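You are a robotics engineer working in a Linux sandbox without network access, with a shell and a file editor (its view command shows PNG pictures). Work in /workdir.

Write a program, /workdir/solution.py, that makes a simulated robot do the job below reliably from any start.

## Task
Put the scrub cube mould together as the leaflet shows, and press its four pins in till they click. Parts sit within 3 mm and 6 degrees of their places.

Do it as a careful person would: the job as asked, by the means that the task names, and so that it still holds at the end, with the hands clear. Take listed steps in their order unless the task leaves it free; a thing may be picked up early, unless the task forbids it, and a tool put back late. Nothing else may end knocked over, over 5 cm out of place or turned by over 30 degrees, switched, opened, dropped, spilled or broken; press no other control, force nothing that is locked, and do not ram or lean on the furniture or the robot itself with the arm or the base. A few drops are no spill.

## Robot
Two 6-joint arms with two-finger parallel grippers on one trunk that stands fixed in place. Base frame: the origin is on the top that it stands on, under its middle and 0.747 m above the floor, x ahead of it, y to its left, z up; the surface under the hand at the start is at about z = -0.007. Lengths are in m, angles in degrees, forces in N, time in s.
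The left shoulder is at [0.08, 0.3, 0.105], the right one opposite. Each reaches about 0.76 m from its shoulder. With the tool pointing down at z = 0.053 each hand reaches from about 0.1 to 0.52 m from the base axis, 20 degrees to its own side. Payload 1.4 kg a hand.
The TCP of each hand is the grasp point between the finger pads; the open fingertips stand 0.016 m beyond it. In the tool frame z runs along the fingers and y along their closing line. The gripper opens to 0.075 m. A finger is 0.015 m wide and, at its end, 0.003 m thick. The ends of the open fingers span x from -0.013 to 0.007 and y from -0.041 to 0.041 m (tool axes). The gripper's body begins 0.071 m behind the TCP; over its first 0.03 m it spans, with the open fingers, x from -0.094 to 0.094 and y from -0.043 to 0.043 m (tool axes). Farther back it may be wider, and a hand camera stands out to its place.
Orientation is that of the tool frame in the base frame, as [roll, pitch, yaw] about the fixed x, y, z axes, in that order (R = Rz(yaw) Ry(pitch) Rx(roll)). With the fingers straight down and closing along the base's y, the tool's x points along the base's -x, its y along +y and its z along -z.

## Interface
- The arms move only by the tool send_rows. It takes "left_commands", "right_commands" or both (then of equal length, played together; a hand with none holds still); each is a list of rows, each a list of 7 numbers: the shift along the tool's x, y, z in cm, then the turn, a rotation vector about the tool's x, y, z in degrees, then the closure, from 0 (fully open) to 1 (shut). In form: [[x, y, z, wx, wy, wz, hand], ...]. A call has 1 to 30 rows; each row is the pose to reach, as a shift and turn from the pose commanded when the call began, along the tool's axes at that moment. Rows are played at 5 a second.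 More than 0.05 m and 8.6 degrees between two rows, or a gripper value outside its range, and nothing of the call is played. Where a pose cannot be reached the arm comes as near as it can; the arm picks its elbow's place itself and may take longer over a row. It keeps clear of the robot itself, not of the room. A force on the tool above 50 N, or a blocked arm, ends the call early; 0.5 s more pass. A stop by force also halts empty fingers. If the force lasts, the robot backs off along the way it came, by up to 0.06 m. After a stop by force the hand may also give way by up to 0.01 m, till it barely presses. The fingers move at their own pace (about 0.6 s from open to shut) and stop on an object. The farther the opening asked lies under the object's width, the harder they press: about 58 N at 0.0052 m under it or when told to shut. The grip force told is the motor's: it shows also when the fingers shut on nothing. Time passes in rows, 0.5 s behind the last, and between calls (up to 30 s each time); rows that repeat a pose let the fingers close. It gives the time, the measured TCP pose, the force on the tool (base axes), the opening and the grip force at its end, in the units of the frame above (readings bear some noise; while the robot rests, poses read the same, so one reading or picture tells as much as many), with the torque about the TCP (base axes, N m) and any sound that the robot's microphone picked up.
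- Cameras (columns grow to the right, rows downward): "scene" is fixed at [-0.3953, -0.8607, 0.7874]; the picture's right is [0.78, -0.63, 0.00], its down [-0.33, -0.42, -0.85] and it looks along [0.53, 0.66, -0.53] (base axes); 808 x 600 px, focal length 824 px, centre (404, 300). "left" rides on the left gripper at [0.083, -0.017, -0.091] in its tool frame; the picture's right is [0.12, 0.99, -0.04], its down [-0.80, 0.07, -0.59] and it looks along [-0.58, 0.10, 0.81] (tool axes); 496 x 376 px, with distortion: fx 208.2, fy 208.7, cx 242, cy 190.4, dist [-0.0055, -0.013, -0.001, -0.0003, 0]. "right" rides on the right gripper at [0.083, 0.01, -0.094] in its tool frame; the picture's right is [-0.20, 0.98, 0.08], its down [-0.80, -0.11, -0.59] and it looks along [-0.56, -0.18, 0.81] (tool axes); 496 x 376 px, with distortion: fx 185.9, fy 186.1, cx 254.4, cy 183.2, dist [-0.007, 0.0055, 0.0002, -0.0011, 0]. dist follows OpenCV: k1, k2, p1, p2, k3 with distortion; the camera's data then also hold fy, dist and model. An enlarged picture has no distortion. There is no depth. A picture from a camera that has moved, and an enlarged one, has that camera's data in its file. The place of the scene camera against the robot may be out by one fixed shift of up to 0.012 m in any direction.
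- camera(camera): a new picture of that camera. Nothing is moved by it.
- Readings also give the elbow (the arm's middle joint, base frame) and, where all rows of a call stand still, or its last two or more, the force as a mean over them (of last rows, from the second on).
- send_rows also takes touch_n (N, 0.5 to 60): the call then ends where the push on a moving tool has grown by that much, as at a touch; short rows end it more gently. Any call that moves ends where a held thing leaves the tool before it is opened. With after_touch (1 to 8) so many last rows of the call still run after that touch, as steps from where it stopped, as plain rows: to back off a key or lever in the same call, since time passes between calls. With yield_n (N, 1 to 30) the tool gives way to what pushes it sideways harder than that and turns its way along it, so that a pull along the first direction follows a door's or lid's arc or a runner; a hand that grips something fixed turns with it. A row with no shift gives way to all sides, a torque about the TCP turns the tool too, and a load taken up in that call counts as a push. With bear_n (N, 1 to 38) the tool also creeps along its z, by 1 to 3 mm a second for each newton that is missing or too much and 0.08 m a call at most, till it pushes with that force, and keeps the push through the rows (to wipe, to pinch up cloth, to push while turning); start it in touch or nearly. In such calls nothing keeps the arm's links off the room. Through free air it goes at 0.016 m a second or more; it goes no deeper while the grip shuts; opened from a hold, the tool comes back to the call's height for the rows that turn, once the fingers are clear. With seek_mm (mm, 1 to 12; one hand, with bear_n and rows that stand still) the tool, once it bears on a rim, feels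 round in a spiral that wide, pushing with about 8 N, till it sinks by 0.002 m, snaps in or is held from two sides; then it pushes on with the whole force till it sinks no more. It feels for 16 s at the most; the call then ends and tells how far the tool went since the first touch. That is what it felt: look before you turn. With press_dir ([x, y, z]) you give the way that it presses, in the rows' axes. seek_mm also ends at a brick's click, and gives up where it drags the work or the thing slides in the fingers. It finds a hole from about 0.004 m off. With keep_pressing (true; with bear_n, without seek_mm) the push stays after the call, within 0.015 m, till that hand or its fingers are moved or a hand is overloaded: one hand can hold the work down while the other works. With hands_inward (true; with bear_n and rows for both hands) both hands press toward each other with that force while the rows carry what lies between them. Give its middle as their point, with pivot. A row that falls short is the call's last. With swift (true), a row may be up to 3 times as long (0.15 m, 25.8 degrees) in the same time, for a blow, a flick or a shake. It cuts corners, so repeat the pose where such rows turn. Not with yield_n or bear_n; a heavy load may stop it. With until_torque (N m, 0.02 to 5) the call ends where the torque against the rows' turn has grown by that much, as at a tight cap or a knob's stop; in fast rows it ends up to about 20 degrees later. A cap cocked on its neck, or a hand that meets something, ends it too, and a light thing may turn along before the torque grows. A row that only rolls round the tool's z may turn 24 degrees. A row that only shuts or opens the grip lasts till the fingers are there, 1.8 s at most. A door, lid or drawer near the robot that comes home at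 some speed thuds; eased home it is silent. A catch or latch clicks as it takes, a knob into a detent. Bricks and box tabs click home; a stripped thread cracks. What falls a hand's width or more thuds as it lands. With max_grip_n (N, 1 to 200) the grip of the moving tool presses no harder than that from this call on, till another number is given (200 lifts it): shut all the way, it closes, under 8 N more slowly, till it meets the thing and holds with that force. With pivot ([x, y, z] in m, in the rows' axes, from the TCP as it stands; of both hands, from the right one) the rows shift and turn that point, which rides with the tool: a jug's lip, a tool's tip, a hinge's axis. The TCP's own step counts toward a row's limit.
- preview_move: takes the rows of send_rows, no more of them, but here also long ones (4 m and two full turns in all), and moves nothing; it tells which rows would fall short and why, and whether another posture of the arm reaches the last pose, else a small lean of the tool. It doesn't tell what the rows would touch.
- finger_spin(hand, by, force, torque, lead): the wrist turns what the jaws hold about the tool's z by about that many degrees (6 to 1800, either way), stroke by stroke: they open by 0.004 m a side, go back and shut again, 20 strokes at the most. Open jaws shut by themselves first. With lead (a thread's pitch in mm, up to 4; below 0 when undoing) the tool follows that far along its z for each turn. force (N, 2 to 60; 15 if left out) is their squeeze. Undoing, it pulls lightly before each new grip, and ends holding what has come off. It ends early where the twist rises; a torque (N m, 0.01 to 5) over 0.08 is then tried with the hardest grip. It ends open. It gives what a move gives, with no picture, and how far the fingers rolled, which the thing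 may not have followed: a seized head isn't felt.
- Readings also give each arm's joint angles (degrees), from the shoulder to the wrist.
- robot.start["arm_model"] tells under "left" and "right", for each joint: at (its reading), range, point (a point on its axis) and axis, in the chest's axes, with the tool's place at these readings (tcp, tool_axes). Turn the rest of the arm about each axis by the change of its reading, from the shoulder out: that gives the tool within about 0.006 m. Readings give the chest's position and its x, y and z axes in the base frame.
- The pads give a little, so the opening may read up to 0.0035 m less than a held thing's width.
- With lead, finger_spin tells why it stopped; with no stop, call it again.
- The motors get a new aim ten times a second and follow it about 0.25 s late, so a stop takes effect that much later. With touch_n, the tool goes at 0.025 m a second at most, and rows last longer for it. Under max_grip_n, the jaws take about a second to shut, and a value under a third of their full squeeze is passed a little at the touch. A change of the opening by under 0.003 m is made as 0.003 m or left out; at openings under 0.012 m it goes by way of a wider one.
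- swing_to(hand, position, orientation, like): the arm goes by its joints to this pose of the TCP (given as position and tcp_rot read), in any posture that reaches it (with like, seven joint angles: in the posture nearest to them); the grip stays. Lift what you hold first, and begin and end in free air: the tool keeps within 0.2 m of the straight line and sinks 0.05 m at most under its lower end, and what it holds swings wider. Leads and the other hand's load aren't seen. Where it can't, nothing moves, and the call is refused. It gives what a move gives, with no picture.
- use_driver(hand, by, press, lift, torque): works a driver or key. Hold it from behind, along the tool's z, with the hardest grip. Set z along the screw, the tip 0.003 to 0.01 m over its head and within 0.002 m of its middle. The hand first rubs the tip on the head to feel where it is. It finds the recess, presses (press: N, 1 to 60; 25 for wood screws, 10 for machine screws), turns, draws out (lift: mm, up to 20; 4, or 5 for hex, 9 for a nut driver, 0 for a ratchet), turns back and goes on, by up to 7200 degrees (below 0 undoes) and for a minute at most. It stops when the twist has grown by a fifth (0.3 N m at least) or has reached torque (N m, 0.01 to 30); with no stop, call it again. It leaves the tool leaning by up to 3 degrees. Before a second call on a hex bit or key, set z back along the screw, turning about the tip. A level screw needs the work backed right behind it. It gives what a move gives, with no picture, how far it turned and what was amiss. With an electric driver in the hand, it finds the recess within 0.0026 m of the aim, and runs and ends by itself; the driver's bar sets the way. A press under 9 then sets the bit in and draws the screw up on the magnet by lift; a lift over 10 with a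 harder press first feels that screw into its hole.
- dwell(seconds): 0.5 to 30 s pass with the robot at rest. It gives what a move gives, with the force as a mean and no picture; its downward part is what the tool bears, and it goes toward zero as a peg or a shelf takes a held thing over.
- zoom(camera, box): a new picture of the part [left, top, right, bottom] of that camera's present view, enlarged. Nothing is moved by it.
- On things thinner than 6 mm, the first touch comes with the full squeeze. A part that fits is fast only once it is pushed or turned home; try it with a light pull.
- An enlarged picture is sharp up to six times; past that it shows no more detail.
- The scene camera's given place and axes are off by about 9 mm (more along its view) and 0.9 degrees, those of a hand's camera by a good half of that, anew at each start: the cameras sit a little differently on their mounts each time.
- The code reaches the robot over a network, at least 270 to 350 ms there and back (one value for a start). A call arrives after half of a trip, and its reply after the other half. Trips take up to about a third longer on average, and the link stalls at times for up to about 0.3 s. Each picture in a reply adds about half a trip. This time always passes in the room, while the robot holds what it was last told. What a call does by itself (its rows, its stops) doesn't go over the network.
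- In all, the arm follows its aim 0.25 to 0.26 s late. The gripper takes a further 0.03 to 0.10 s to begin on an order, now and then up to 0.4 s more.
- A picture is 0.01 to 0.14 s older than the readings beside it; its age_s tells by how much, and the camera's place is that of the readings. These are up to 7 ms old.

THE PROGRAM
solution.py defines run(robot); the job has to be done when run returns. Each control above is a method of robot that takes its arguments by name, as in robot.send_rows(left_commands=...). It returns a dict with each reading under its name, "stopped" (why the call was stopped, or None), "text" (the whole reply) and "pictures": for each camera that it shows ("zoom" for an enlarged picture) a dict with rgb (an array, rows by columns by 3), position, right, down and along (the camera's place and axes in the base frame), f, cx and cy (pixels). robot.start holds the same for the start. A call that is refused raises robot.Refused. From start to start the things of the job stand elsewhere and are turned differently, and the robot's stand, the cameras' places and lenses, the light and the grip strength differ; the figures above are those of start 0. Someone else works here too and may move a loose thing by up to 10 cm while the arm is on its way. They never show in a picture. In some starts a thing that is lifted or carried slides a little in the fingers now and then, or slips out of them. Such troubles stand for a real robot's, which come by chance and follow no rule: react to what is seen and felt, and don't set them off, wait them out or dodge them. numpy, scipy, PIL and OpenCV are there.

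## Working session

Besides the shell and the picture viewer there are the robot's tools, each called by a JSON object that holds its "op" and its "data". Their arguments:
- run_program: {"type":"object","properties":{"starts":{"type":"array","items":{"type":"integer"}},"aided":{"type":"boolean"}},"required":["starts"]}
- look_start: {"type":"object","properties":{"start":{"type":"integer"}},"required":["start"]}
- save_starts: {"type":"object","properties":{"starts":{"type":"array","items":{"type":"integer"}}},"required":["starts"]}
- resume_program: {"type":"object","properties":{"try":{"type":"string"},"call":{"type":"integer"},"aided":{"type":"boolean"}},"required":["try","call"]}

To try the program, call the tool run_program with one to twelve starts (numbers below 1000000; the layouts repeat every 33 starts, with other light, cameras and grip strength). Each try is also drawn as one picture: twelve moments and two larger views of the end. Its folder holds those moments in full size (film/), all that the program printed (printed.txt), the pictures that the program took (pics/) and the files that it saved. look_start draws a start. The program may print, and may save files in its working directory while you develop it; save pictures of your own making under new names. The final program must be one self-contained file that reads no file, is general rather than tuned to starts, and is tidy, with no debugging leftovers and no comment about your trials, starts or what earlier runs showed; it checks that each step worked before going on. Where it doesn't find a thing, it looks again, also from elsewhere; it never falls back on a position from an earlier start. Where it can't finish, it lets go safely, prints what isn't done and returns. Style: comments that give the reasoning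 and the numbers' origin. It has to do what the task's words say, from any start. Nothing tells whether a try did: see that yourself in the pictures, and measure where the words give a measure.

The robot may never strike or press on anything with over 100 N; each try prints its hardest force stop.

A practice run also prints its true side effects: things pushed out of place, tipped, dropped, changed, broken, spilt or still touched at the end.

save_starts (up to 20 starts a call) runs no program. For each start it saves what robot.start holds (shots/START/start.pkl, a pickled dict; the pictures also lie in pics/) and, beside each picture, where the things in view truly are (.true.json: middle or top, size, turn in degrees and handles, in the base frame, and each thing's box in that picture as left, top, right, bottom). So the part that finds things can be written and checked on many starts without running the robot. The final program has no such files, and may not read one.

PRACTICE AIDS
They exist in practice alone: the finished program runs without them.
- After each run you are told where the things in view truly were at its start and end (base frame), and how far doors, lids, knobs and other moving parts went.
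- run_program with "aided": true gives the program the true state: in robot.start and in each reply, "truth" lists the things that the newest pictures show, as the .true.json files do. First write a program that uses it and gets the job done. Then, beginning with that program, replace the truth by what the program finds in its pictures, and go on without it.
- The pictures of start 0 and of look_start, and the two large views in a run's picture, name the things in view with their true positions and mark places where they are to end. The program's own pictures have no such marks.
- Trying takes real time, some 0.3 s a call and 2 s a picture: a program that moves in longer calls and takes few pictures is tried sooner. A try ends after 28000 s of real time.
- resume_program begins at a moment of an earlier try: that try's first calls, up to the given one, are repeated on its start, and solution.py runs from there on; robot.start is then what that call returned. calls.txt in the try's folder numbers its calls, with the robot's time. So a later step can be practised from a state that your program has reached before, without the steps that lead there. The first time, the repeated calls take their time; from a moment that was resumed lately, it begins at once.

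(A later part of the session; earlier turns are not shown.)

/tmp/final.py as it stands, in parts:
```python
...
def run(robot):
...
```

{"op": "run_program", "data": {"starts": [132,133,134,135,136,137,138,139,140,141,142,143], "aided": false}}

```text
start 132: the program ran to its end; ended at 1073 s after 536 calls; force stops 0; side effects: none; picture: runs/033_start132/film.png
truly, at the start (base frame, m): side wall middle [0.346, 0.238, 0.02], turned -92.0 degrees; side wall middle [0.387, 0.237, 0.02], turned 88.0 degrees; long divider middle [0.265, 0.241, 0.02], turned -92.0 degrees; long divider middle [0.306, 0.24, 0.02], turned -92.0 degrees; end wall middle [0.338, -0.289, 0.015], turned 85.0 degrees; end wall middle [0.383, -0.293, 0.015], turned 85.0 degrees; cross divider middle [0.216, -0.279, 0.015], turned 85.0 degrees; cross divider middle [0.241, -0.276, 0.015], turned 78.0 degrees; cross divider middle [0.296, -0.286, 0.015], turned 85.0 degrees; locking pin middle [0.222, 0.313, 0.026], turned -92.0 degrees; locking pin middle [0.221, 0.266, 0.026], turned -55.0 degrees; locking pin middle [0.219, 0.218, 0.026], turned 107.0 degrees; locking pin middle [0.218, 0.171, 0.026], turned -92.0 degrees; mould end tray middle [0.3, -0.286, 0.002], turned -95.0 degrees; mould side tray middle [0.303, 0.24, 0.007], turned -92.0 degrees; card pack middle [0.588, -0.309, 0.01], turned -90.0 degrees
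truly, at the end (base frame, m): side wall middle [0.343, -0.017, 0.023], turned -92.0 degrees; side wall middle [0.224, -0.014, 0.023], turned 88.0 degrees; long divider middle [0.265, -0.015, 0.023], turned 88.0 degrees; long divider middle [0.303, -0.016, 0.023], turned 88.0 degrees; end wall middle [0.282, -0.093, 0.027], turned -1.0 degrees; end wall middle [0.286, 0.063, 0.027], turned -2.0 degrees; cross divider middle [0.285, 0.023, 0.027], turned -2.0 degrees; cross divider middle [0.284, -0.015, 0.027], turned -2.0 degrees; cross divider middle [0.283, -0.052, 0.027], turned -1.0 degrees; locking pin middle [0.203, 0.066, 0.026], turned 64.0 degrees; locking pin middle [0.198, -0.091, 0.026], turned 176.0 degrees; locking pin middle [0.369, 0.061, 0.026], turned 75.0 degrees; locking pin middle [0.364, -0.096, 0.026], turned -167.0 degrees; mould end tray middle [0.3, -0.286, 0.002], turned -95.0 degrees; mould side tray middle [0.303, 0.24, 0.007], turned -92.0 degrees
Done: the mould is together and its four pins are home.

start 133: the program ran to its end; ended at 1409 s after 625 calls; force stops 0; side effects: none; picture: runs/033_start133/film.png
truly, at the start (base frame, m): side wall middle [0.347, 0.263, 0.023], turned -96.0 degrees; side wall middle [0.387, 0.259, 0.023], turned 84.0 degrees; long divider middle [0.267, 0.272, 0.023], turned -96.0 degrees; long divider middle [0.307, 0.267, 0.023], turned -96.0 degrees; end wall middle [0.304, -0.226, 0.019], turned 79.0 degrees; end wall middle [0.348, -0.235, 0.018], turned 79.0 degrees; cross divider middle [0.185, -0.203, 0.018], turned 79.0 degrees; cross divider middle [0.224, -0.211, 0.018], turned 79.0 degrees; cross divider middle [0.264, -0.219, 0.018], turned -101.0 degrees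; locking pin middle [0.211, 0.406, 0.005], turned 113.0 degrees; locking pin middle [0.209, 0.327, 0.013], turned -53.0 degrees; locking pin middle [0.178, 0.262, 0.005], turned 171.0 degrees; locking pin middle [0.215, 0.207, 0.029], turned -96.0 degrees; mould side tray middle [0.304, 0.268, 0.011], turned -96.0 degrees; mould end tray middle [0.268, -0.219, 0.006], turned -101.0 degrees; card pack middle [0.582, -0.296, 0.012], turned -107.0 degrees
truly, at the end (base frame, m): side wall middle [0.326, 0.008, 0.026], turned 83.0 degrees; side wall middle [0.209, 0.021, 0.026], turned -97.0 degrees; long divider middle [0.286, 0.012, 0.026], turned -97.0 degrees; long divider middle [0.249, 0.017, 0.026], turned 83.0 degrees; end wall middle [0.276, 0.091, 0.031], turned -7.0 degrees; end wall middle [0.259, -0.062, 0.031], turned -7.0 degrees; cross divider middle [0.267, 0.015, 0.031], turned -7.0 degrees; cross divider middle [0.272, 0.052, 0.031], turned -7.0 degrees; cross divider middle [0.263, -0.023, 0.031], turned 173.0 degrees; locking pin middle [0.358, 0.082, 0.029], turned 20.0 degrees; locking pin middle [0.176, -0.053, 0.029], turned -136.0 degrees; locking pin middle [0.34, -0.072, 0.029], turned -110.0 degrees; locking pin middle [0.195, 0.101, 0.029], turned -25.0 degrees; mould side tray middle [0.316, 0.282, 0.011], turned -97.0 degrees; mould end tray middle [0.268, -0.223, 0.006], turned -100.0 degrees
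Done: the mould is together and its four pins are home.

start 134: the program ran to its end; ended at 1332 s after 618 calls; force stops 0; side effects: none; picture: runs/033_start134/film.png
truly, at the start (base frame, m): side wall middle [0.343, 0.307, 0.024], turned -91.0 degrees; side wall middle [0.387, 0.307, 0.024], turned 89.0 degrees; long divider middle [0.255, 0.309, 0.024], turned -91.0 degrees; long divider middle [0.299, 0.308, 0.024], turned -91.0 degrees; end wall middle [0.322, -0.192, 0.019], turned 89.0 degrees; end wall middle [0.371, -0.193, 0.019], turned 89.0 degrees; cross divider middle [0.189, -0.19, 0.019], turned 89.0 degrees; cross divider middle [0.233, -0.19, 0.019], turned 89.0 degrees; cross divider middle [0.294, -0.195, 0.019], turned 87.0 degrees; locking pin middle [0.321, 0.552, 0.005], turned 80.0 degrees; locking pin middle [0.229, 0.285, 0.01], turned 171.0 degrees; locking pin middle [0.204, 0.233, 0.031], turned -91.0 degrees; mould side tray middle [0.296, 0.308, 0.01], turned -91.0 degrees; mould end tray middle [0.281, -0.191, 0.005], turned -91.0 degrees; ribbon reel middle [0.587, -0.379, 0.01], turned -66.0 degrees; mailer bundle middle [0.583, 0.426, 0.019], turned -63.0 degrees
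truly, at the end (base frame, m): side wall middle [0.22, 0.06, 0.027], turned 87.0 degrees; side wall middle [0.348, 0.053, 0.027], turned -93.0 degrees; long divider middle [0.263, 0.057, 0.027], turned -93.0 degrees; long divider middle [0.304, 0.055, 0.027], turned -93.0 degrees; end wall middle [0.28, -0.028, 0.032], turned -3.0 degrees; end wall middle [0.288, 0.141, 0.032], turned -3.0 degrees; cross divider middle [0.282, 0.016, 0.032], turned -3.0 degrees; cross divider middle [0.284, 0.057, 0.032], turned -3.0 degrees; cross divider middle [0.285, 0.097, 0.032], turned -3.0 degrees; locking pin middle [0.19, -0.024, 0.031], turned 104.0 degrees; locking pin middle [0.378, 0.137, 0.031], turned 70.0 degrees; locking pin middle [0.198, 0.145, 0.031], turned -151.0 degrees; locking pin middle [0.37, -0.033, 0.031], turned 22.0 degrees; mould side tray middle [0.296, 0.308, 0.01], turned -91.0 degrees; mould end tray middle [0.281, -0.191, 0.005], turned -91.0 degrees
Done: the mould is together and its four pins are home.

start 135: the program ran to its end; ended at 1291 s after 624 calls; force stops 1, the hardest at 50 N; side effects: none; picture: runs/033_start135/film.png
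truly, at the start (base frame, m): side wall middle [0.305, 0.277, 0.026], turned -84.0 degrees; side wall middle [0.35, 0.281, 0.026], turned 96.0 degrees; long divider middle [0.215, 0.268, 0.026], turned -84.0 degrees; long divider middle [0.26, 0.272, 0.026], turned -84.0 degrees; end wall middle [0.347, -0.229, 0.02], turned 97.0 degrees; end wall middle [0.397, -0.222, 0.02], turned 97.0 degrees; cross divider middle [0.211, -0.247, 0.02], turned 97.0 degrees; cross divider middle [0.256, -0.241, 0.02], turned 97.0 degrees; cross divider middle [0.301, -0.235, 0.02], turned 97.0 degrees; locking pin middle [0.177, 0.403, 0.005], turned 95.0 degrees; locking pin middle [0.217, 0.401, 0.01], turned 155.0 degrees; locking pin middle [0.129, 0.229, 0.01], turned 141.0 degrees; locking pin middle [0.172, 0.184, 0.033], turned -84.0 degrees; mould end tray middle [0.305, -0.234, 0.006], turned -83.0 degrees; mould side tray middle [0.257, 0.272, 0.011], turned -84.0 degrees; mailer bundle middle [0.556, 0.45, 0.017], turned -83.0 degrees
truly, at the end (base frame, m): side wall middle [0.205, 0.01, 0.029], turned 96.0 degrees; side wall middle [0.337, 0.024, 0.029], turned -84.0 degrees; long divider middle [0.25, 0.015, 0.029], turned -84.0 degrees; long divider middle [0.292, 0.02, 0.029], turned -84.0 degrees; end wall middle [0.281, -0.07, 0.034], turned 6.0 degrees; end wall middle [0.262, 0.104, 0.034], turned 6.0 degrees; cross divider middle [0.267, 0.06, 0.034], turned 6.0 degrees; cross divider middle [0.275, -0.025, 0.034], turned -174.0 degrees; cross divider middle [0.271, 0.017, 0.034], turned 6.0 degrees; locking pin middle [0.372, -0.061, 0.033], turned -167.0 degrees; locking pin middle [0.354, 0.114, 0.033], turned 78.0 degrees; locking pin middle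 [0.187, -0.08, 0.033], turned 139.0 degrees; locking pin middle [0.169, 0.095, 0.033], turned 119.0 degrees; mould side tray middle [0.256, 0.272, 0.011], turned -84.0 degrees; mould end tray middle [0.305, -0.234, 0.006], turned -83.0 degrees
Done: the mould is together and its four pins are home.

start 136: the program ran to its end; ended at 1429 s after 652 calls; force stops 0; side effects: none; picture: runs/033_start136/film.png
truly, at the start (base frame, m): side wall middle [0.377, 0.325, 0.025], turned -95.0 degrees; side wall middle [0.42, 0.322, 0.025], turned 85.0 degrees; long divider middle [0.29, 0.332, 0.025], turned -95.0 degrees; long divider middle [0.333, 0.329, 0.025], turned -95.0 degrees; end wall middle [0.338, -0.186, 0.02], turned 89.0 degrees; end wall middle [0.387, -0.186, 0.02], turned 89.0 degrees; cross divider middle [0.206, -0.184, 0.02], turned 89.0 degrees; cross divider middle [0.25, -0.185, 0.02], turned 89.0 degrees; cross divider middle [0.293, -0.185, 0.02], turned 89.0 degrees; locking pin middle [0.272, 0.359, 0.011], turned 169.0 degrees; locking pin middle [0.275, 0.47, 0.006], turned 52.0 degrees; locking pin middle [0.224, 0.33, 0.032], turned 56.0 degrees; locking pin middle [0.235, 0.26, 0.032], turned -95.0 degrees; mould side tray middle [0.33, 0.329, 0.012], turned -95.0 degrees; mould end tray middle [0.297, -0.185, 0.007], turned -91.0 degrees; card pack middle [0.601, -0.253, 0.014], turned -75.0 degrees
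truly, at the end (base frame, m): side wall middle [0.235, 0.08, 0.028], turned 85.0 degrees; side wall middle [0.362, 0.07, 0.028], turned 85.0 degrees; long divider middle [0.319, 0.074, 0.028], turned -95.0 degrees; long divider middle [0.278, 0.077, 0.028], turned 85.0 degrees; end wall middle [0.306, 0.159, 0.034], turned 175.0 degrees; end wall middle [0.292, -0.008, 0.034], turned -5.0 degrees; cross divider middle [0.302, 0.116, 0.034], turned 175.0 degrees; cross divider middle [0.299, 0.075, 0.034], turned -4.0 degrees; cross divider middle [0.296, 0.035, 0.034], turned -4.0 degrees; locking pin middle [0.216, 0.167, 0.032], turned -167.0 degrees; locking pin middle [0.381, -0.015, 0.032], turned -64.0 degrees; locking pin middle [0.203, -0.001, 0.032], turned 89.0 degrees; locking pin middle [0.394, 0.153, 0.032], turned -91.0 degrees; mould side tray middle [0.33, 0.329, 0.012], turned -95.0 degrees
truly, parts that move: brown carton back wall turns from 90 (shut) to 0 (open) degrees: 178 at the start, 178 to 178 on the way, 178 at the end
Done: the mould is together and its four pins are home.

start 137: the program ran to its end; ended at 1139 s after 571 calls; force stops 0; side effects: none; picture: runs/033_start137/film.png
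truly, at the start (base frame, m): side wall middle [0.391, 0.342, 0.029], turned -96.0 degrees; side wall middle [0.436, 0.338, 0.029], turned 84.0 degrees; long divider middle [0.301, 0.352, 0.029], turned -96.0 degrees; long divider middle [0.346, 0.347, 0.029], turned -96.0 degrees; end wall middle [0.325, -0.222, 0.023], turned 89.0 degrees; end wall middle [0.375, -0.223, 0.023], turned 89.0 degrees; cross divider middle [0.172, -0.213, 0.023], turned 86.0 degrees; cross divider middle [0.219, -0.239, 0.023], turned 85.0 degrees; cross divider middle [0.278, -0.221, 0.023], turned 89.0 degrees; locking pin middle [0.283, 0.401, 0.014], turned 76.0 degrees; locking pin middle [0.265, 0.525, 0.009], turned -86.0 degrees; locking pin middle [0.154, 0.373, 0.009], turned -25.0 degrees; locking pin middle [0.243, 0.278, 0.035], turned -96.0 degrees; mould side tray middle [0.343, 0.347, 0.014], turned -96.0 degrees; mould end tray middle [0.283, -0.221, 0.009], turned -91.0 degrees; ribbon reel middle [0.57, -0.335, 0.014], turned -136.0 degrees
truly, at the end (base frame, m): side wall middle [0.24, 0.101, 0.032], turned 84.0 degrees; side wall middle [0.372, 0.088, 0.032], turned -96.0 degrees; long divider middle [0.327, 0.092, 0.032], turned -96.0 degrees; long divider middle [0.285, 0.096, 0.032], turned 84.0 degrees; end wall middle [0.315, 0.182, 0.037], turned 174.0 degrees; end wall middle [0.297, 0.008, 0.037], turned -6.0 degrees; cross divider middle [0.31, 0.137, 0.037], turned 174.0 degrees; cross divider middle [0.301, 0.053, 0.037], turned -6.0 degrees; cross divider middle [0.306, 0.095, 0.037], turned -6.0 degrees; locking pin middle [0.222, 0.191, 0.036], turned -125.0 degrees; locking pin middle [0.204, 0.017, 0.035], turned 120.0 degrees; locking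 pin middle [0.389, -0.002, 0.035], turned -149.0 degrees; locking pin middle [0.407, 0.172, 0.036], turned -40.0 degrees; mould side tray middle [0.343, 0.347, 0.014], turned -96.0 degrees; mould end tray middle [0.283, -0.221, 0.009], turned -91.0 degrees
Done: the mould is together and its four pins are home.

start 138: the program ran to its end; ended at 1304 s after 662 calls; force stops 0; side effects: none; picture: runs/033_start138/film.png
truly, at the start (base frame, m): side wall middle [0.297, 0.242, 0.02], turned -85.0 degrees; side wall middle [0.337, 0.246, 0.02], turned 95.0 degrees; long divider middle [0.217, 0.235, 0.02], turned -85.0 degrees; long divider middle [0.257, 0.239, 0.02], turned -85.0 degrees; end wall middle [0.342, -0.276, 0.015], turned 95.0 degrees; end wall middle [0.387, -0.272, 0.015], turned 95.0 degrees; cross divider middle [0.221, -0.288, 0.015], turned 95.0 degrees; cross divider middle [0.261, -0.284, 0.015], turned 95.0 degrees; cross divider middle [0.301, -0.28, 0.015], turned 95.0 degrees; locking pin middle [0.193, 0.231, 0.007], turned -172.0 degrees; locking pin middle [0.137, 0.343, 0.006], turned 121.0 degrees; locking pin middle [0.139, 0.214, 0.006], turned -176.0 degrees; locking pin middle [0.178, 0.161, 0.026], turned -85.0 degrees; mould end tray middle [0.305, -0.28, 0.003], turned -85.0 degrees; mould side tray middle [0.254, 0.239, 0.007], turned -85.0 degrees; mailer bundle middle [0.572, 0.413, 0.017], turned -83.0 degrees
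truly, at the end (base frame, m): side wall middle [0.206, -0.022, 0.023], turned 95.0 degrees; side wall middle [0.324, -0.011, 0.023], turned 95.0 degrees; long divider middle [0.246, -0.018, 0.023], turned -85.0 degrees; long divider middle [0.284, -0.015, 0.023], turned -85.0 degrees; end wall middle [0.259, 0.061, 0.027], turned 5.0 degrees; end wall middle [0.272, -0.094, 0.027], turned 5.0 degrees; cross divider middle [0.262, 0.021, 0.027], turned -175.0 degrees; cross divider middle [0.269, -0.053, 0.027], turned -175.0 degrees; cross divider middle [0.265, -0.016, 0.027], turned 5.0 degrees; locking pin middle [0.176, 0.054, 0.026], turned 165.0 degrees; locking pin middle [0.34, 0.068, 0.026], turned 141.0 degrees; locking pin middle [0.19, -0.101, 0.026], turned -153.0 degrees; locking pin middle [0.354, -0.087, 0.026], turned -156.0 degrees; mould end tray middle [0.307, -0.279, 0.003], turned -84.0 degrees; mould side tray middle [0.254, 0.237, 0.007], turned -85.0 degrees
Done: the mould is together and its four pins are home.

start 139: the program ran to its end; ended at 1184 s after 637 calls; force stops 0; side effects: none; picture: runs/033_start139/film.png
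truly, at the start (base frame, m): side wall middle [0.331, 0.428, 0.025], turned -91.0 degrees; side wall middle [0.372, 0.427, 0.025], turned 89.0 degrees; long divider middle [0.249, 0.429, 0.025], turned -91.0 degrees; long divider middle [0.29, 0.429, 0.025], turned -91.0 degrees; end wall middle [0.328, -0.142, 0.02], turned 81.0 degrees; end wall middle [0.373, -0.15, 0.02], turned 81.0 degrees; cross divider middle [0.205, -0.122, 0.02], turned 81.0 degrees; cross divider middle [0.257, -0.127, 0.02], turned 79.0 degrees; cross divider middle [0.286, -0.136, 0.02], turned 81.0 degrees; locking pin middle [0.197, 0.541, 0.017], turned 45.0 degrees; locking pin middle [0.247, 0.559, 0.006], turned 96.0 degrees; locking pin middle [0.203, 0.406, 0.031], turned 159.0 degrees; locking pin middle [0.202, 0.359, 0.031], turned -91.0 degrees; mould end tray middle [0.29, -0.136, 0.007], turned -99.0 degrees; mould side tray middle [0.287, 0.429, 0.012], turned -91.0 degrees; twine spool middle [0.624, -0.333, 0.039], turned -91.0 degrees
truly, at the end (base frame, m): side wall middle [0.331, 0.173, 0.027], turned -91.0 degrees; side wall middle [0.21, 0.173, 0.027], turned 89.0 degrees; long divider middle [0.252, 0.173, 0.027], turned 89.0 degrees; long divider middle [0.29, 0.173, 0.027], turned 89.0 degrees; end wall middle [0.272, 0.252, 0.032], turned 180.0 degrees; end wall middle [0.27, 0.094, 0.032], turned 0.0 degrees; cross divider middle [0.271, 0.174, 0.032], turned 180.0 degrees; cross divider middle [0.271, 0.212, 0.032], turned 180.0 degrees; cross divider middle [0.27, 0.135, 0.032], turned 180.0 degrees; locking pin middle [0.354, 0.093, 0.031], turned -160.0 degrees; locking pin middle [0.186, 0.095, 0.031], turned -154.0 degrees; locking pin middle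 [0.355, 0.252, 0.031], turned -136.0 degrees; mould side tray middle [0.287, 0.429, 0.012], turned -91.0 degrees
Done: the mould is together and its four pins are home.

start 140: the program ran to its end; ended at 1044 s after 540 calls; force stops 0; side effects: none; picture: runs/033_start140/film.png
truly, at the start (base frame, m): side wall middle [0.385, 0.362, 0.028], turned -95.0 degrees; side wall middle [0.429, 0.358, 0.028], turned 85.0 degrees; long divider middle [0.297, 0.369, 0.028], turned -95.0 degrees; long divider middle [0.341, 0.365, 0.028], turned -95.0 degrees; end wall middle [0.353, -0.149, 0.023], turned 90.0 degrees; end wall middle [0.402, -0.149, 0.023], turned 90.0 degrees; cross divider middle [0.22, -0.15, 0.023], turned 90.0 degrees; cross divider middle [0.264, -0.15, 0.023], turned 90.0 degrees; cross divider middle [0.308, -0.149, 0.023], turned 90.0 degrees; locking pin middle [0.244, 0.5, 0.013], turned 77.0 degrees; locking pin middle [0.25, 0.398, 0.035], turned 128.0 degrees; locking pin middle [0.195, 0.374, 0.009], turned 172.0 degrees; locking pin middle [0.242, 0.296, 0.035], turned -95.0 degrees; mould side tray middle [0.338, 0.366, 0.014], turned -95.0 degrees; mould end tray middle [0.312, -0.149, 0.009], turned -90.0 degrees; mould base middle [0.306, 0.112, 0.009], turned -95.0 degrees
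truly, at the end (base frame, m): side wall middle [0.372, 0.106, 0.031], turned 85.0 degrees; side wall middle [0.243, 0.117, 0.031], turned -95.0 degrees; long divider middle [0.287, 0.113, 0.031], turned -95.0 degrees; long divider middle [0.328, 0.11, 0.031], turned 85.0 degrees; end wall middle [0.315, 0.196, 0.036], turned 175.0 degrees; end wall middle [0.3, 0.027, 0.036], turned -5.0 degrees; cross divider middle [0.308, 0.112, 0.036], turned 175.0 degrees; cross divider middle [0.311, 0.152, 0.036], turned 175.0 degrees; cross divider middle [0.304, 0.071, 0.036], turned -5.0 degrees; locking pin middle [0.211, 0.035, 0.035], turned -159.0 degrees; locking pin middle [0.404, 0.188, 0.035], turned 90.0 degrees; locking pin middle [0.225, 0.204, 0.035], turned -30.0 degrees; locking pin middle [0.39, 0.019, 0.035], turned -42.0 degrees; mould side tray middle [0.338, 0.366, 0.014], turned -95.0 degrees
Done: the mould is together and its four pins are home.

start 141: the program ran to its end; ended at 1184 s after 602 calls; force stops 0; side effects: none; picture: runs/033_start141/film.png
truly, at the start (base frame, m): side wall middle [0.376, 0.374, 0.029], turned -92.0 degrees; side wall middle [0.421, 0.373, 0.029], turned 88.0 degrees; long divider middle [0.286, 0.377, 0.029], turned -92.0 degrees; long divider middle [0.331, 0.375, 0.029], turned -92.0 degrees; end wall middle [0.371, -0.157, 0.024], turned 91.0 degrees; end wall middle [0.421, -0.157, 0.024], turned 91.0 degrees; cross divider middle [0.217, -0.158, 0.024], turned 94.0 degrees; cross divider middle [0.28, -0.158, 0.024], turned -71.0 degrees; cross divider middle [0.325, -0.158, 0.024], turned 91.0 degrees; locking pin middle [0.247, 0.51, 0.009], turned 95.0 degrees; locking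 pin middle [0.237, 0.404, 0.036], turned -42.0 degrees; locking pin middle [0.186, 0.353, 0.009], turned 175.0 degrees; locking pin middle [0.234, 0.299, 0.036], turned -92.0 degrees; mould side tray middle [0.328, 0.376, 0.015], turned -92.0 degrees; mould end tray middle [0.329, -0.158, 0.009], turned -89.0 degrees; mould base middle [0.309, 0.121, 0.009], turned -92.0 degrees
truly, at the end (base frame, m): side wall middle [0.244, 0.122, 0.032], turned 89.0 degrees; side wall middle [0.376, 0.12, 0.032], turned -91.0 degrees; long divider middle [0.289, 0.121, 0.032], turned -91.0 degrees; long divider middle [0.331, 0.12, 0.032], turned 89.0 degrees; end wall middle [0.311, 0.207, 0.037], turned 179.0 degrees; end wall middle [0.309, 0.034, 0.037], turned -1.0 degrees; cross divider middle [0.311, 0.163, 0.037], turned 179.0 degrees; cross divider middle [0.31, 0.121, 0.037], turned -1.0 degrees; cross divider middle [0.309, 0.079, 0.037], turned -1.0 degrees; locking pin middle [0.216, 0.035, 0.036], turned 171.0 degrees; locking pin middle [0.401, 0.032, 0.036], turned -125.0 degrees; locking pin middle [0.219, 0.209, 0.036], turned 175.0 degrees; locking pin middle [0.403, 0.206, 0.036], turned -30.0 degrees; mould side tray middle [0.328, 0.375, 0.015], turned -91.0 degrees
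Done: the mould is together and its four pins are home.

start 142: the program ran to its end; ended at 1106 s after 566 calls; force stops 0; side effects: none; picture: runs/033_start142/film.png
truly, at the start (base frame, m): side wall middle [0.356, 0.382, 0.019], turned -90.0 degrees; side wall middle [0.398, 0.382, 0.019], turned 90.0 degrees; long divider middle [0.271, 0.382, 0.019], turned -90.0 degrees; long divider middle [0.313, 0.382, 0.019], turned -90.0 degrees; end wall middle [0.355, -0.133, 0.014], turned 81.0 degrees; end wall middle [0.402, -0.141, 0.014], turned 81.0 degrees; cross divider middle [0.228, -0.112, 0.014], turned 81.0 degrees; cross divider middle [0.27, -0.119, 0.014], turned 81.0 degrees; cross divider middle [0.312, -0.126, 0.014], turned 81.0 degrees; locking pin middle [0.204, 0.48, 0.008], turned -36.0 degrees; locking pin middle [0.246, 0.403, 0.021], turned 70.0 degrees; locking pin middle [0.203, 0.365, 0.008], turned 0.0 degrees; locking pin middle [0.223, 0.308, 0.025], turned -90.0 degrees; mould side tray middle [0.31, 0.382, 0.005], turned -90.0 degrees; ribbon reel middle [0.591, -0.289, 0.005], turned -103.0 degrees; mould end tray middle [0.316, -0.126, 0.0], turned -99.0 degrees
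truly, at the end (base frame, m): side wall middle [0.236, 0.126, 0.022], turned 90.0 degrees; side wall middle [0.361, 0.128, 0.022], turned -90.0 degrees; long divider middle [0.278, 0.127, 0.022], turned -90.0 degrees; long divider middle [0.318, 0.127, 0.022], turned -90.0 degrees; end wall middle [0.298, 0.209, 0.027], turned -180.0 degrees; end wall middle [0.299, 0.045, 0.027], turned 1.0 degrees; cross divider middle [0.298, 0.127, 0.027], turned -179.0 degrees; cross divider middle [0.298, 0.167, 0.027], turned -179.0 degrees; cross divider middle [0.298, 0.087, 0.027], turned 0.0 degrees; locking pin middle [0.212, 0.044, 0.025], turned 163.0 degrees; locking pin middle [0.386, 0.046, 0.025], turned 127.0 degrees; locking pin middle [0.21, 0.208, 0.025], turned -164.0 degrees; locking pin middle [0.385, 0.21, 0.025], turned -21.0 degrees; mould side tray middle [0.314, 0.382, 0.005], turned -90.0 degrees
Done: the mould is together and its four pins are home.

start 143: the program ran to its end; ended at 1113 s after 560 calls; force stops 0; side effects: none; picture: runs/033_start143/film.png
truly, at the start (base frame, m): side wall middle [0.389, 0.324, 0.019], turned -95.0 degrees; side wall middle [0.432, 0.321, 0.019], turned 85.0 degrees; long divider middle [0.304, 0.332, 0.019], turned -95.0 degrees; long divider middle [0.347, 0.328, 0.019], turned -95.0 degrees; end wall middle [0.336, -0.188, 0.014], turned 80.0 degrees; end wall middle [0.384, -0.197, 0.014], turned 80.0 degrees; cross divider middle [0.208, -0.166, 0.014], turned 80.0 degrees; cross divider middle [0.267, -0.176, 0.014], turned 86.0 degrees; cross divider middle [0.293, -0.181, 0.014], turned 80.0 degrees; locking pin middle [0.235, 0.429, 0.011], turned -89.0 degrees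; locking pin middle [0.258, 0.361, 0.026], turned 87.0 degrees; locking pin middle [0.254, 0.311, 0.026], turned -97.0 degrees; locking pin middle [0.25, 0.261, 0.026], turned -95.0 degrees; mould side tray middle [0.344, 0.328, 0.006], turned -95.0 degrees; ribbon reel middle [0.545, -0.351, 0.006], turned -123.0 degrees; mould end tray middle [0.297, -0.182, 0.001], turned -100.0 degrees
truly, at the end (base frame, m): side wall middle [0.247, 0.081, 0.022], turned -95.0 degrees; side wall middle [0.373, 0.07, 0.022], turned -95.0 degrees; long divider middle [0.33, 0.074, 0.022], turned -95.0 degrees; long divider middle [0.29, 0.078, 0.022], turned 85.0 degrees; end wall middle [0.318, 0.158, 0.027], turned 175.0 degrees; end wall middle [0.303, -0.007, 0.027], turned -5.0 degrees; cross divider middle [0.314, 0.116, 0.027], turned 175.0 degrees; cross divider middle [0.307, 0.036, 0.027], turned -5.0 degrees; cross divider middle [0.31, 0.076, 0.027], turned -5.0 degrees; locking pin middle [0.229, 0.166, 0.026], turned 41.0 degrees; locking pin middle [0.39, -0.015, 0.026], turned -10.0 degrees; locking pin middle [0.215, 0.001, 0.026], turned 139.0 degrees; locking pin middle [0.405, 0.15, 0.026], turned -18.0 degrees; mould side tray middle [0.344, 0.328, 0.006], turned -95.0 degrees
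Done: the mould is together and its four pins are home.
```

```bash
cd /workdir; cmp solution.py final_v1.py && echo same; ls runs/033_start139 runs/033_start139/film; head -5 runs/033_start135/calls.txt | cut -c1-250; for d in runs/033_*; do echo "== $d"; grep -iE "heard|snap|click|thud|stop|refus|left the" $d/calls.txt | cut -c1-200; done | head -80
```

```text
same
runs/033_start139:
calls.txt
film
film.png
pics
printed.txt
solution.py

runs/033_start139/film:
00_0s.png
01_41s.png
02_88s.png
03_125s.png
04_187s.png
05_269s.png
06_379s.png
07_523s.png
08_723s.png
09_860s.png
10_1013s.png
11_1184s.png
1 1.0 s swing_to
2 5.8 s send_rows
3 6.8 s swing_to
4 10.4 s send_rows
5 10.8 s zoom
== runs/033_start132
== runs/033_start133
== runs/033_start134
== runs/033_start135
== runs/033_start136
== runs/033_start137
== runs/033_start138
== runs/033_start139
== runs/033_start140
== runs/033_start141
== runs/033_start142
== runs/033_start143
```

View /workdir/runs/033_start139/film.png

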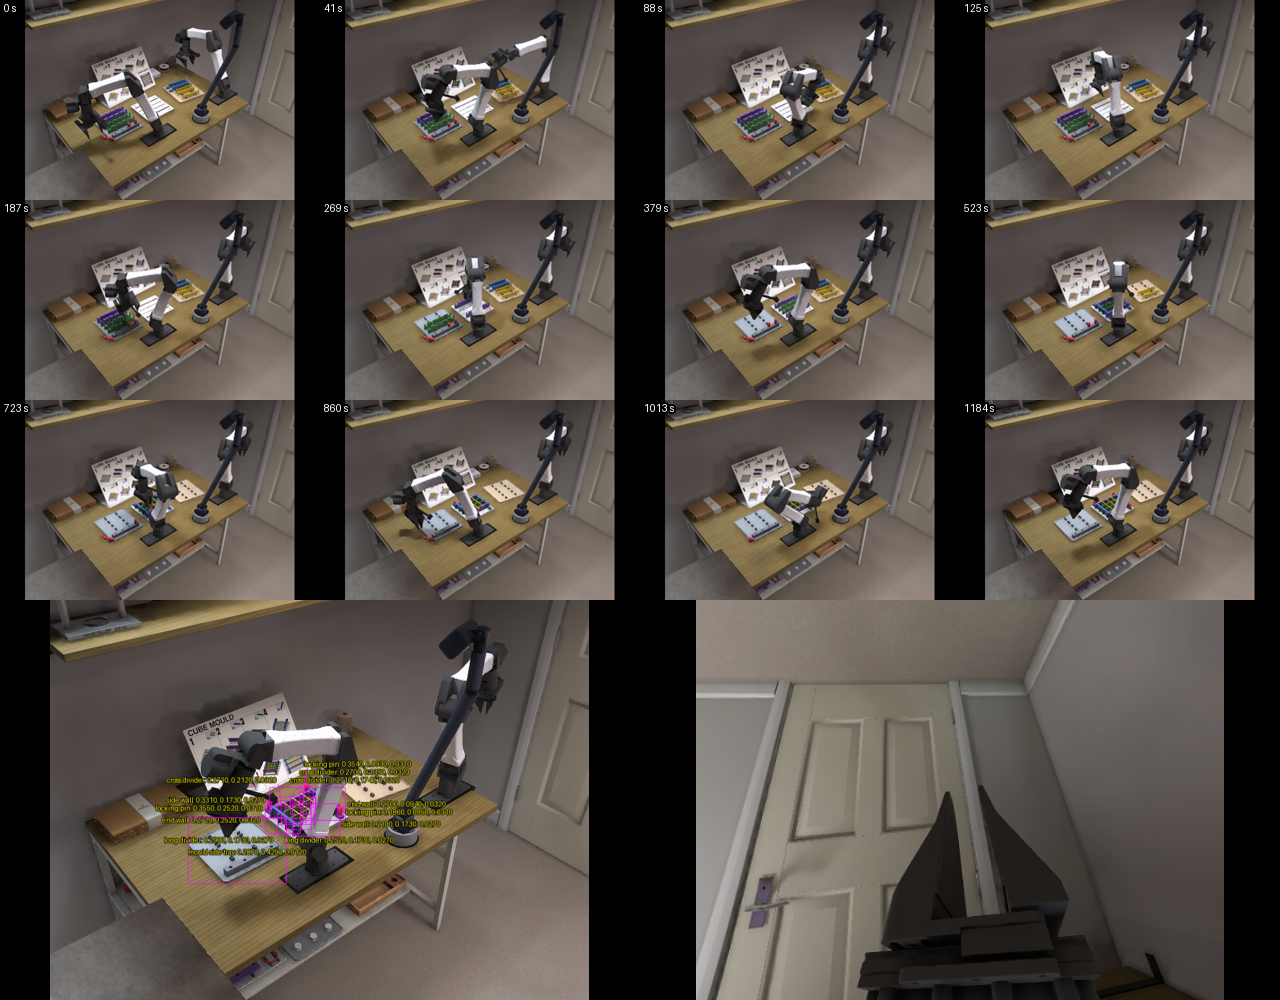

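```bash
cd /workdir && for d in runs/033_*; do echo "$d dwells: $(grep dwell $d/calls.txt | awk '{printf "%s(%ss) ",$1,$2}') swings: $(grep swing $d/calls.txt | awk '{printf "%s ",$1}') pics: $(ls $d/pics/*.png | wc -l) last $(ls $d/pics/*.png | sort -V | tail -1 | xargs basename)"; done; python3 - <<'EOF'
from PIL import Image, ImageDraw
import glob
W=Image.new('RGB',(4*440,3*334))
for i,d in enumerate(sorted(glob.glob('runs/033_*'))):
    f=sorted(glob.glob(d+'/pics/*_zoom.png'),key=lambda s:int(s.split('/')[-1].split('_')[0]))[-1]
    im=Image.open(f).convert('RGB').resize((440,334),Image.LANCZOS); ImageDraw.Draw(im).text((4,4),d[9:]+' '+f.split('/')[-1],fill=(255,255,0))
    W.paste(im,((i%4)*440,(i//4)*334))
W.save('v/ends033.png')
EOF
```

```text
runs/033_start132 dwells:  swings: 1 3  pics: 186 last 590_zoom.png
runs/033_start133 dwells: 542(1192.7s)  swings: 1 3  pics: 202 last 682_zoom.png
runs/033_start134 dwells:  swings: 1 3  pics: 204 last 674_zoom.png
runs/033_start135 dwells: 532(1100.0s)  swings: 1 3 533 536  pics: 206 last 681_zoom.png
runs/033_start136 dwells: 81(216.5s)  swings: 1 3  pics: 226 last 712_zoom.png
runs/033_start137 dwells:  swings: 1 3  pics: 200 last 623_zoom.png
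runs/033_start138 dwells:  swings: 1 3  pics: 229 last 716_zoom.png
runs/033_start139 dwells:  swings: 1 4  pics: 246 last 689_zoom.png
runs/033_start140 dwells:  swings: 1 3  pics: 188 last 591_zoom.png
runs/033_start141 dwells:  swings: 1 3  pics: 215 last 655_zoom.png
runs/033_start142 dwells:  swings: 1 3  pics: 197 last 620_zoom.png
runs/033_start143 dwells:  swings: 1 3  pics: 195 last 614_zoom.png
```

View /workdir/v/ends033.png

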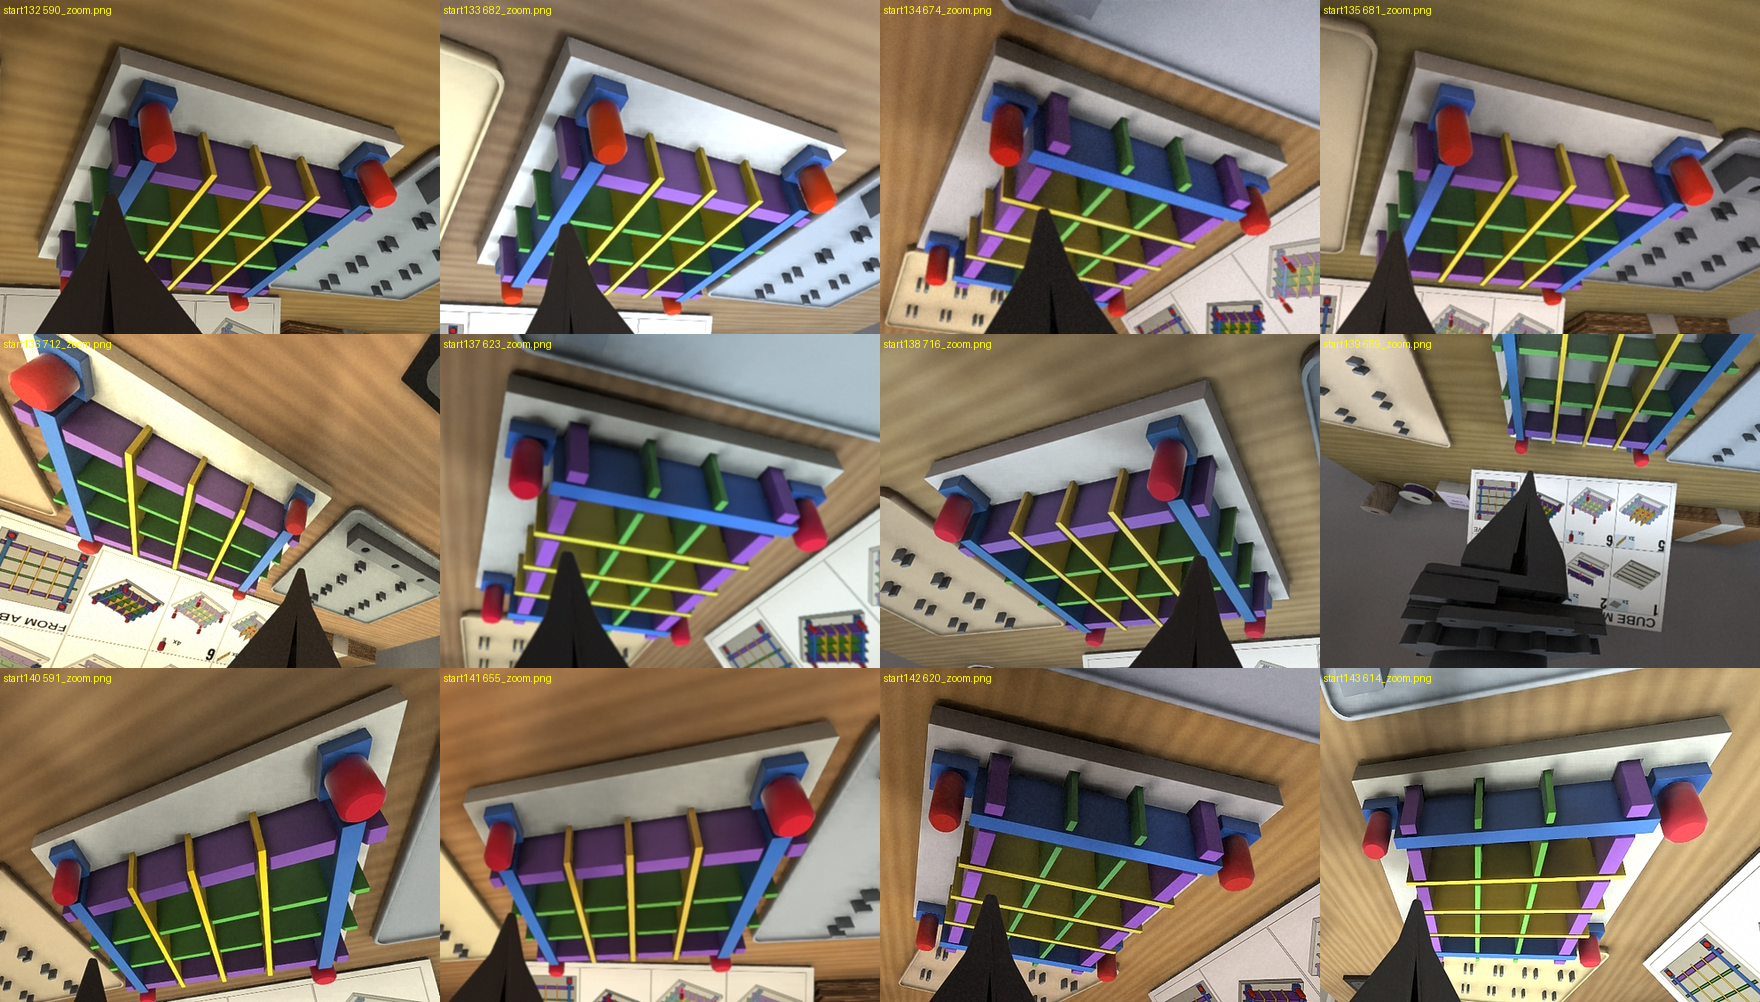

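```bash
cd /workdir && cat > zp.py <<'EOF'
"""zp.py out run:from:to[:step] ... : montage of the zooms between these calls of a run without log"""
import sys,glob
from PIL import Image, ImageDraw
ims=[]
for arg in sys.argv[2:]:
    run,a,b,*st=arg.split(':'); d='runs/'+run
    calls=[int(l.split()[0]) for l in open(d+'/calls.txt') if 'zoom' in l]
    fs=sorted(glob.glob(d+'/pics/*_zoom.png'),key=lambda s:int(s.split('/')[-1].split('_')[0])); assert len(fs)==len(calls),(len(fs),len(calls))
    for c,f in [(c,f) for c,f in zip(calls,fs) if int(a)<=c<=int(b)][::int(st[0]) if st else 1]:
        im=Image.open(f).convert('RGB').resize((330,250),Image.LANCZOS); ImageDraw.Draw(im).text((4,4),'%s call %d'%(run[9:],c),fill=(255,255,0)); ims.append(im)
W=Image.new('RGB',(5*330,-(-len(ims)//5)*250))
for i,im in enumerate(ims): W.paste(im,((i%5)*330,(i//5)*250))
W.save(sys.argv[1]); print(len(ims))
EOF
python3 zp.py v/a.png 033_start139:470:637:4; python3 zp.py v/b.png 033_start133:528:556 033_start135:516:545 033_start136:72:100
```

```text
19
21
```

View /workdir/v/a.png

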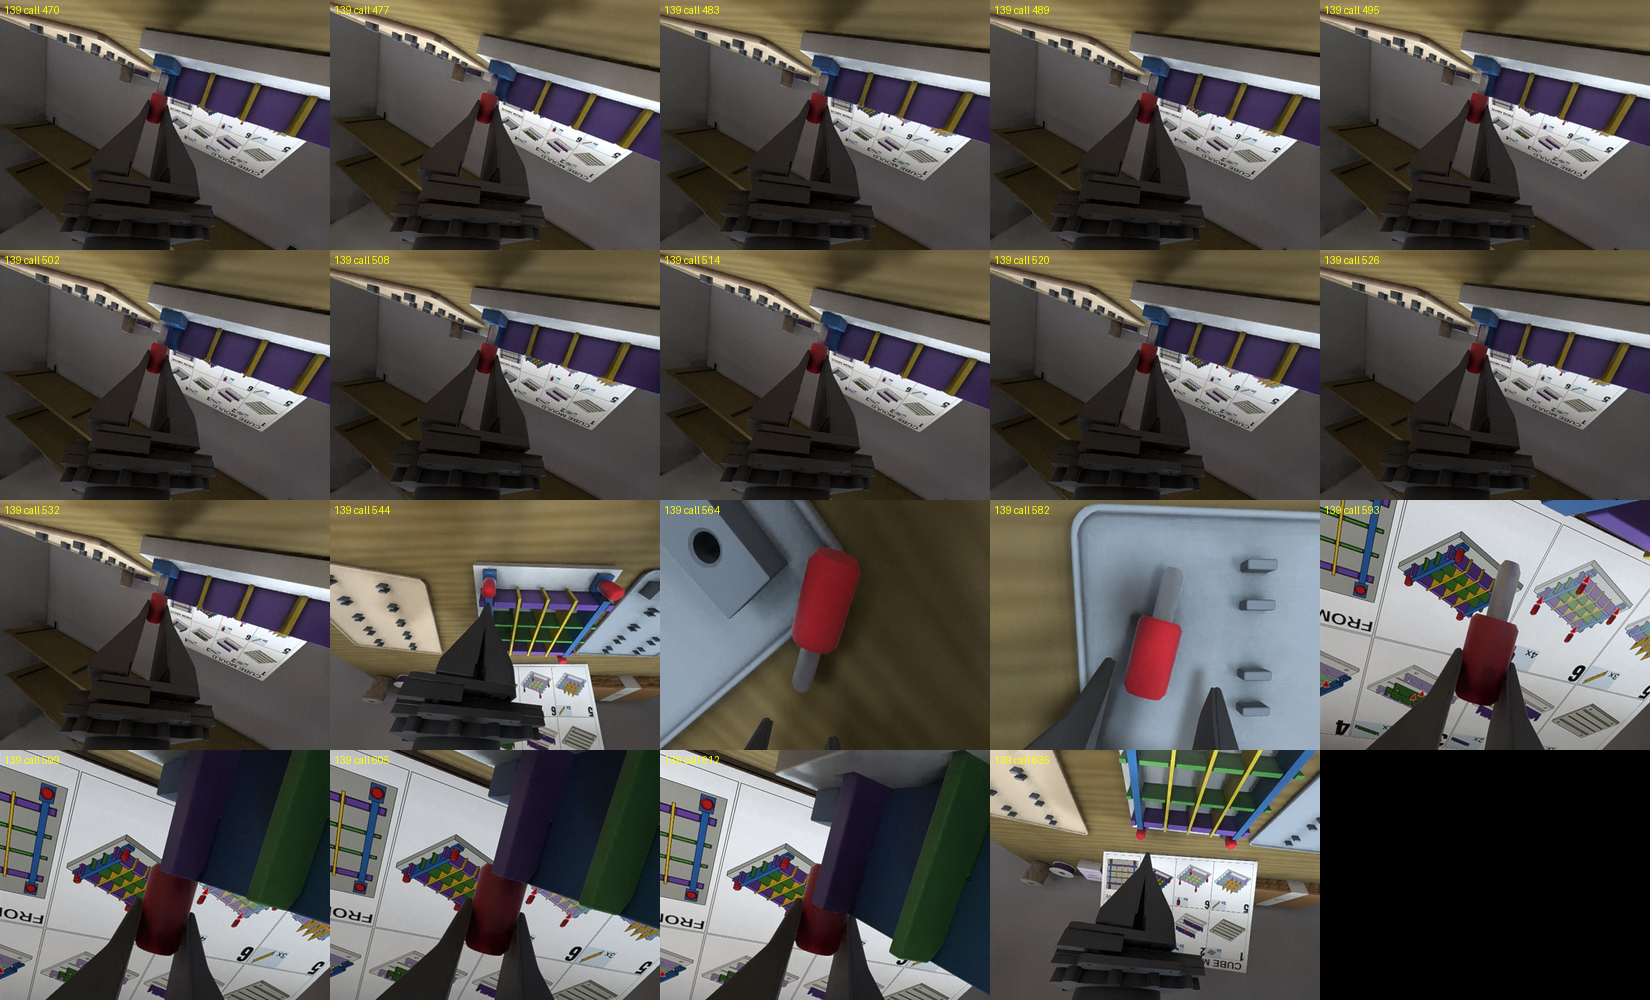

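View /workdir/v/b.png

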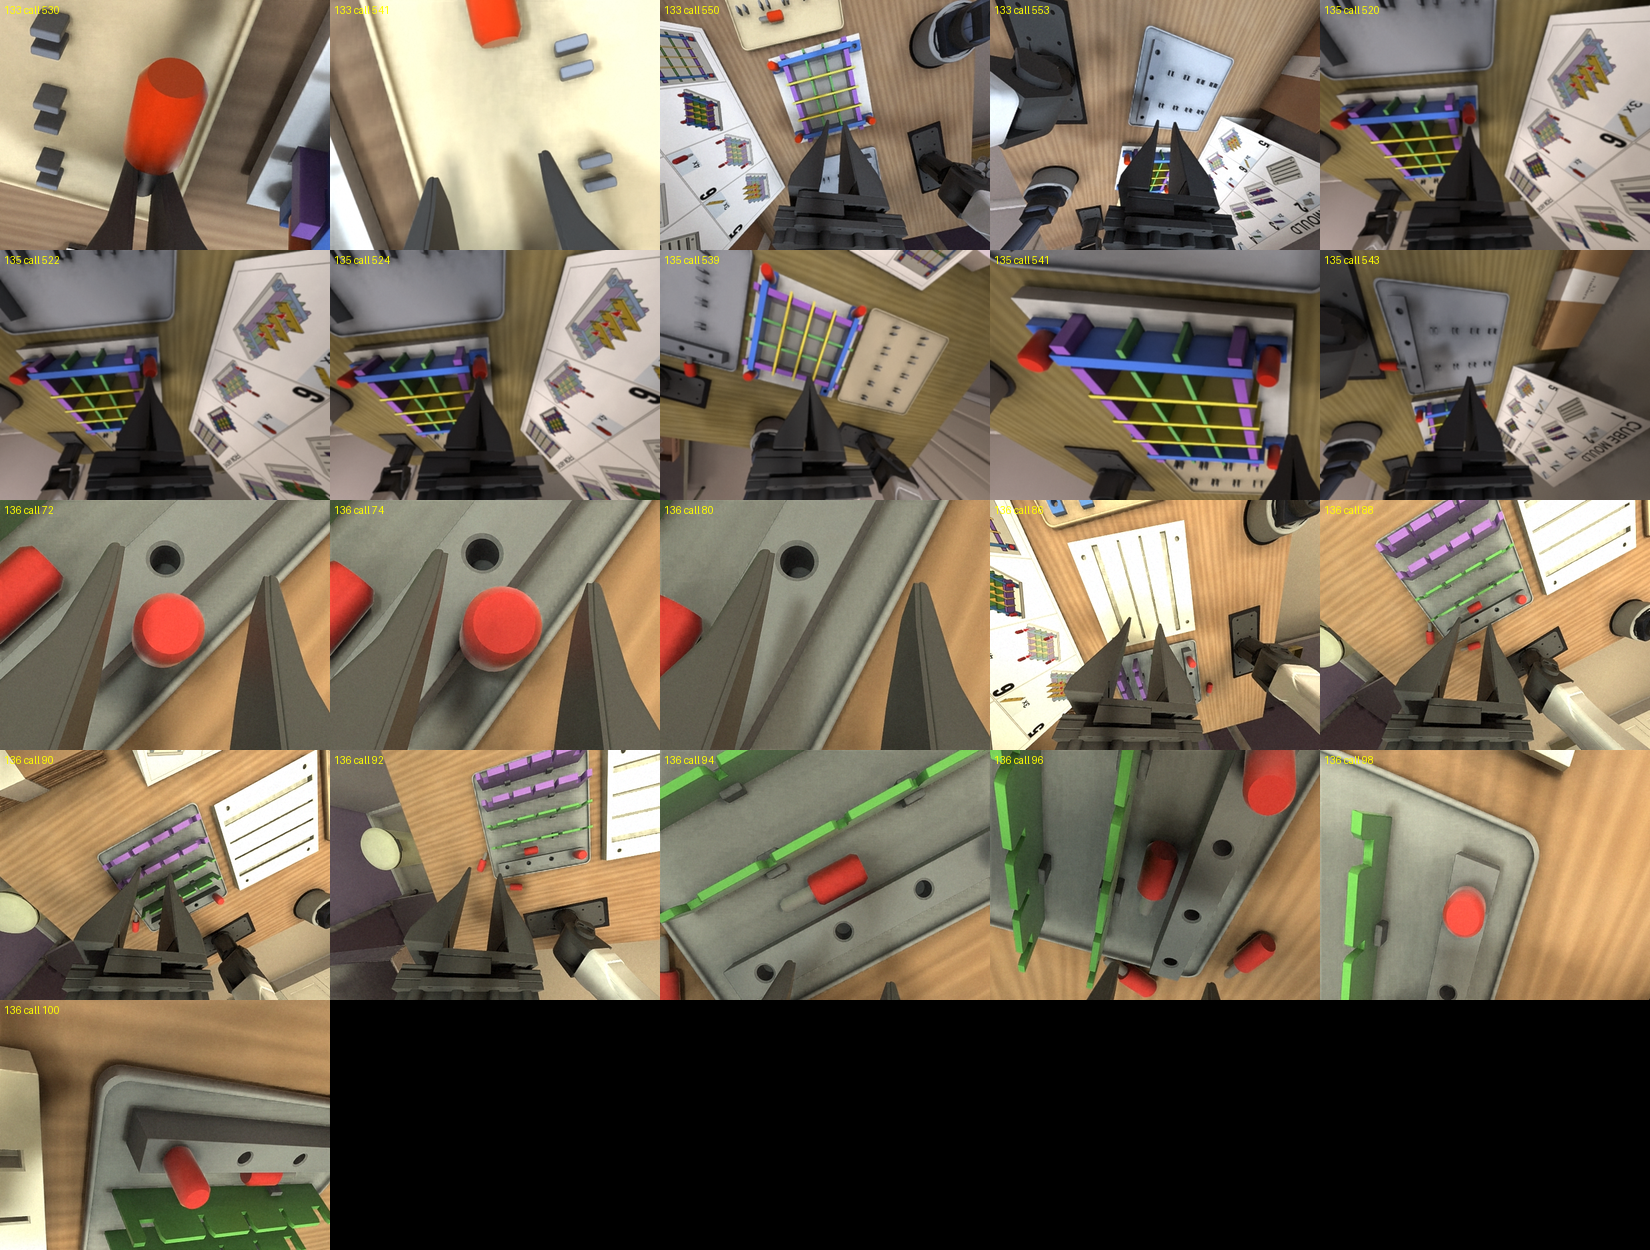

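```bash
cd /workdir && python3 - <<'EOF'
import glob
from PIL import Image, ImageDraw
d='runs/033_start139'
calls=[int(l.split()[0]) for l in open(d+'/calls.txt') if 'zoom' in l]
fs=sorted(glob.glob(d+'/pics/*_zoom.png'),key=lambda s:int(s.split('/')[-1].split('_')[0]))
# the picture after a long run of send_rows is the inspection after a press
pick=[(c,f) for p,c,f in zip(calls,calls[1:],fs[1:]) if c-p>9 and c>300][:4]
W=Image.new('RGB',(2*700,2*530))
for i,(c,f) in enumerate(pick):
    im=Image.open(f).convert('RGB').resize((700,530),Image.LANCZOS); ImageDraw.Draw(im).text((4,4),'call %d'%c,fill=(255,255,0)); W.paste(im,((i%2)*700,(i//2)*530))
W.save('v/a.png'); print([c for c,_ in pick])
EOF
```

```text
[366, 410, 561, 635]
```

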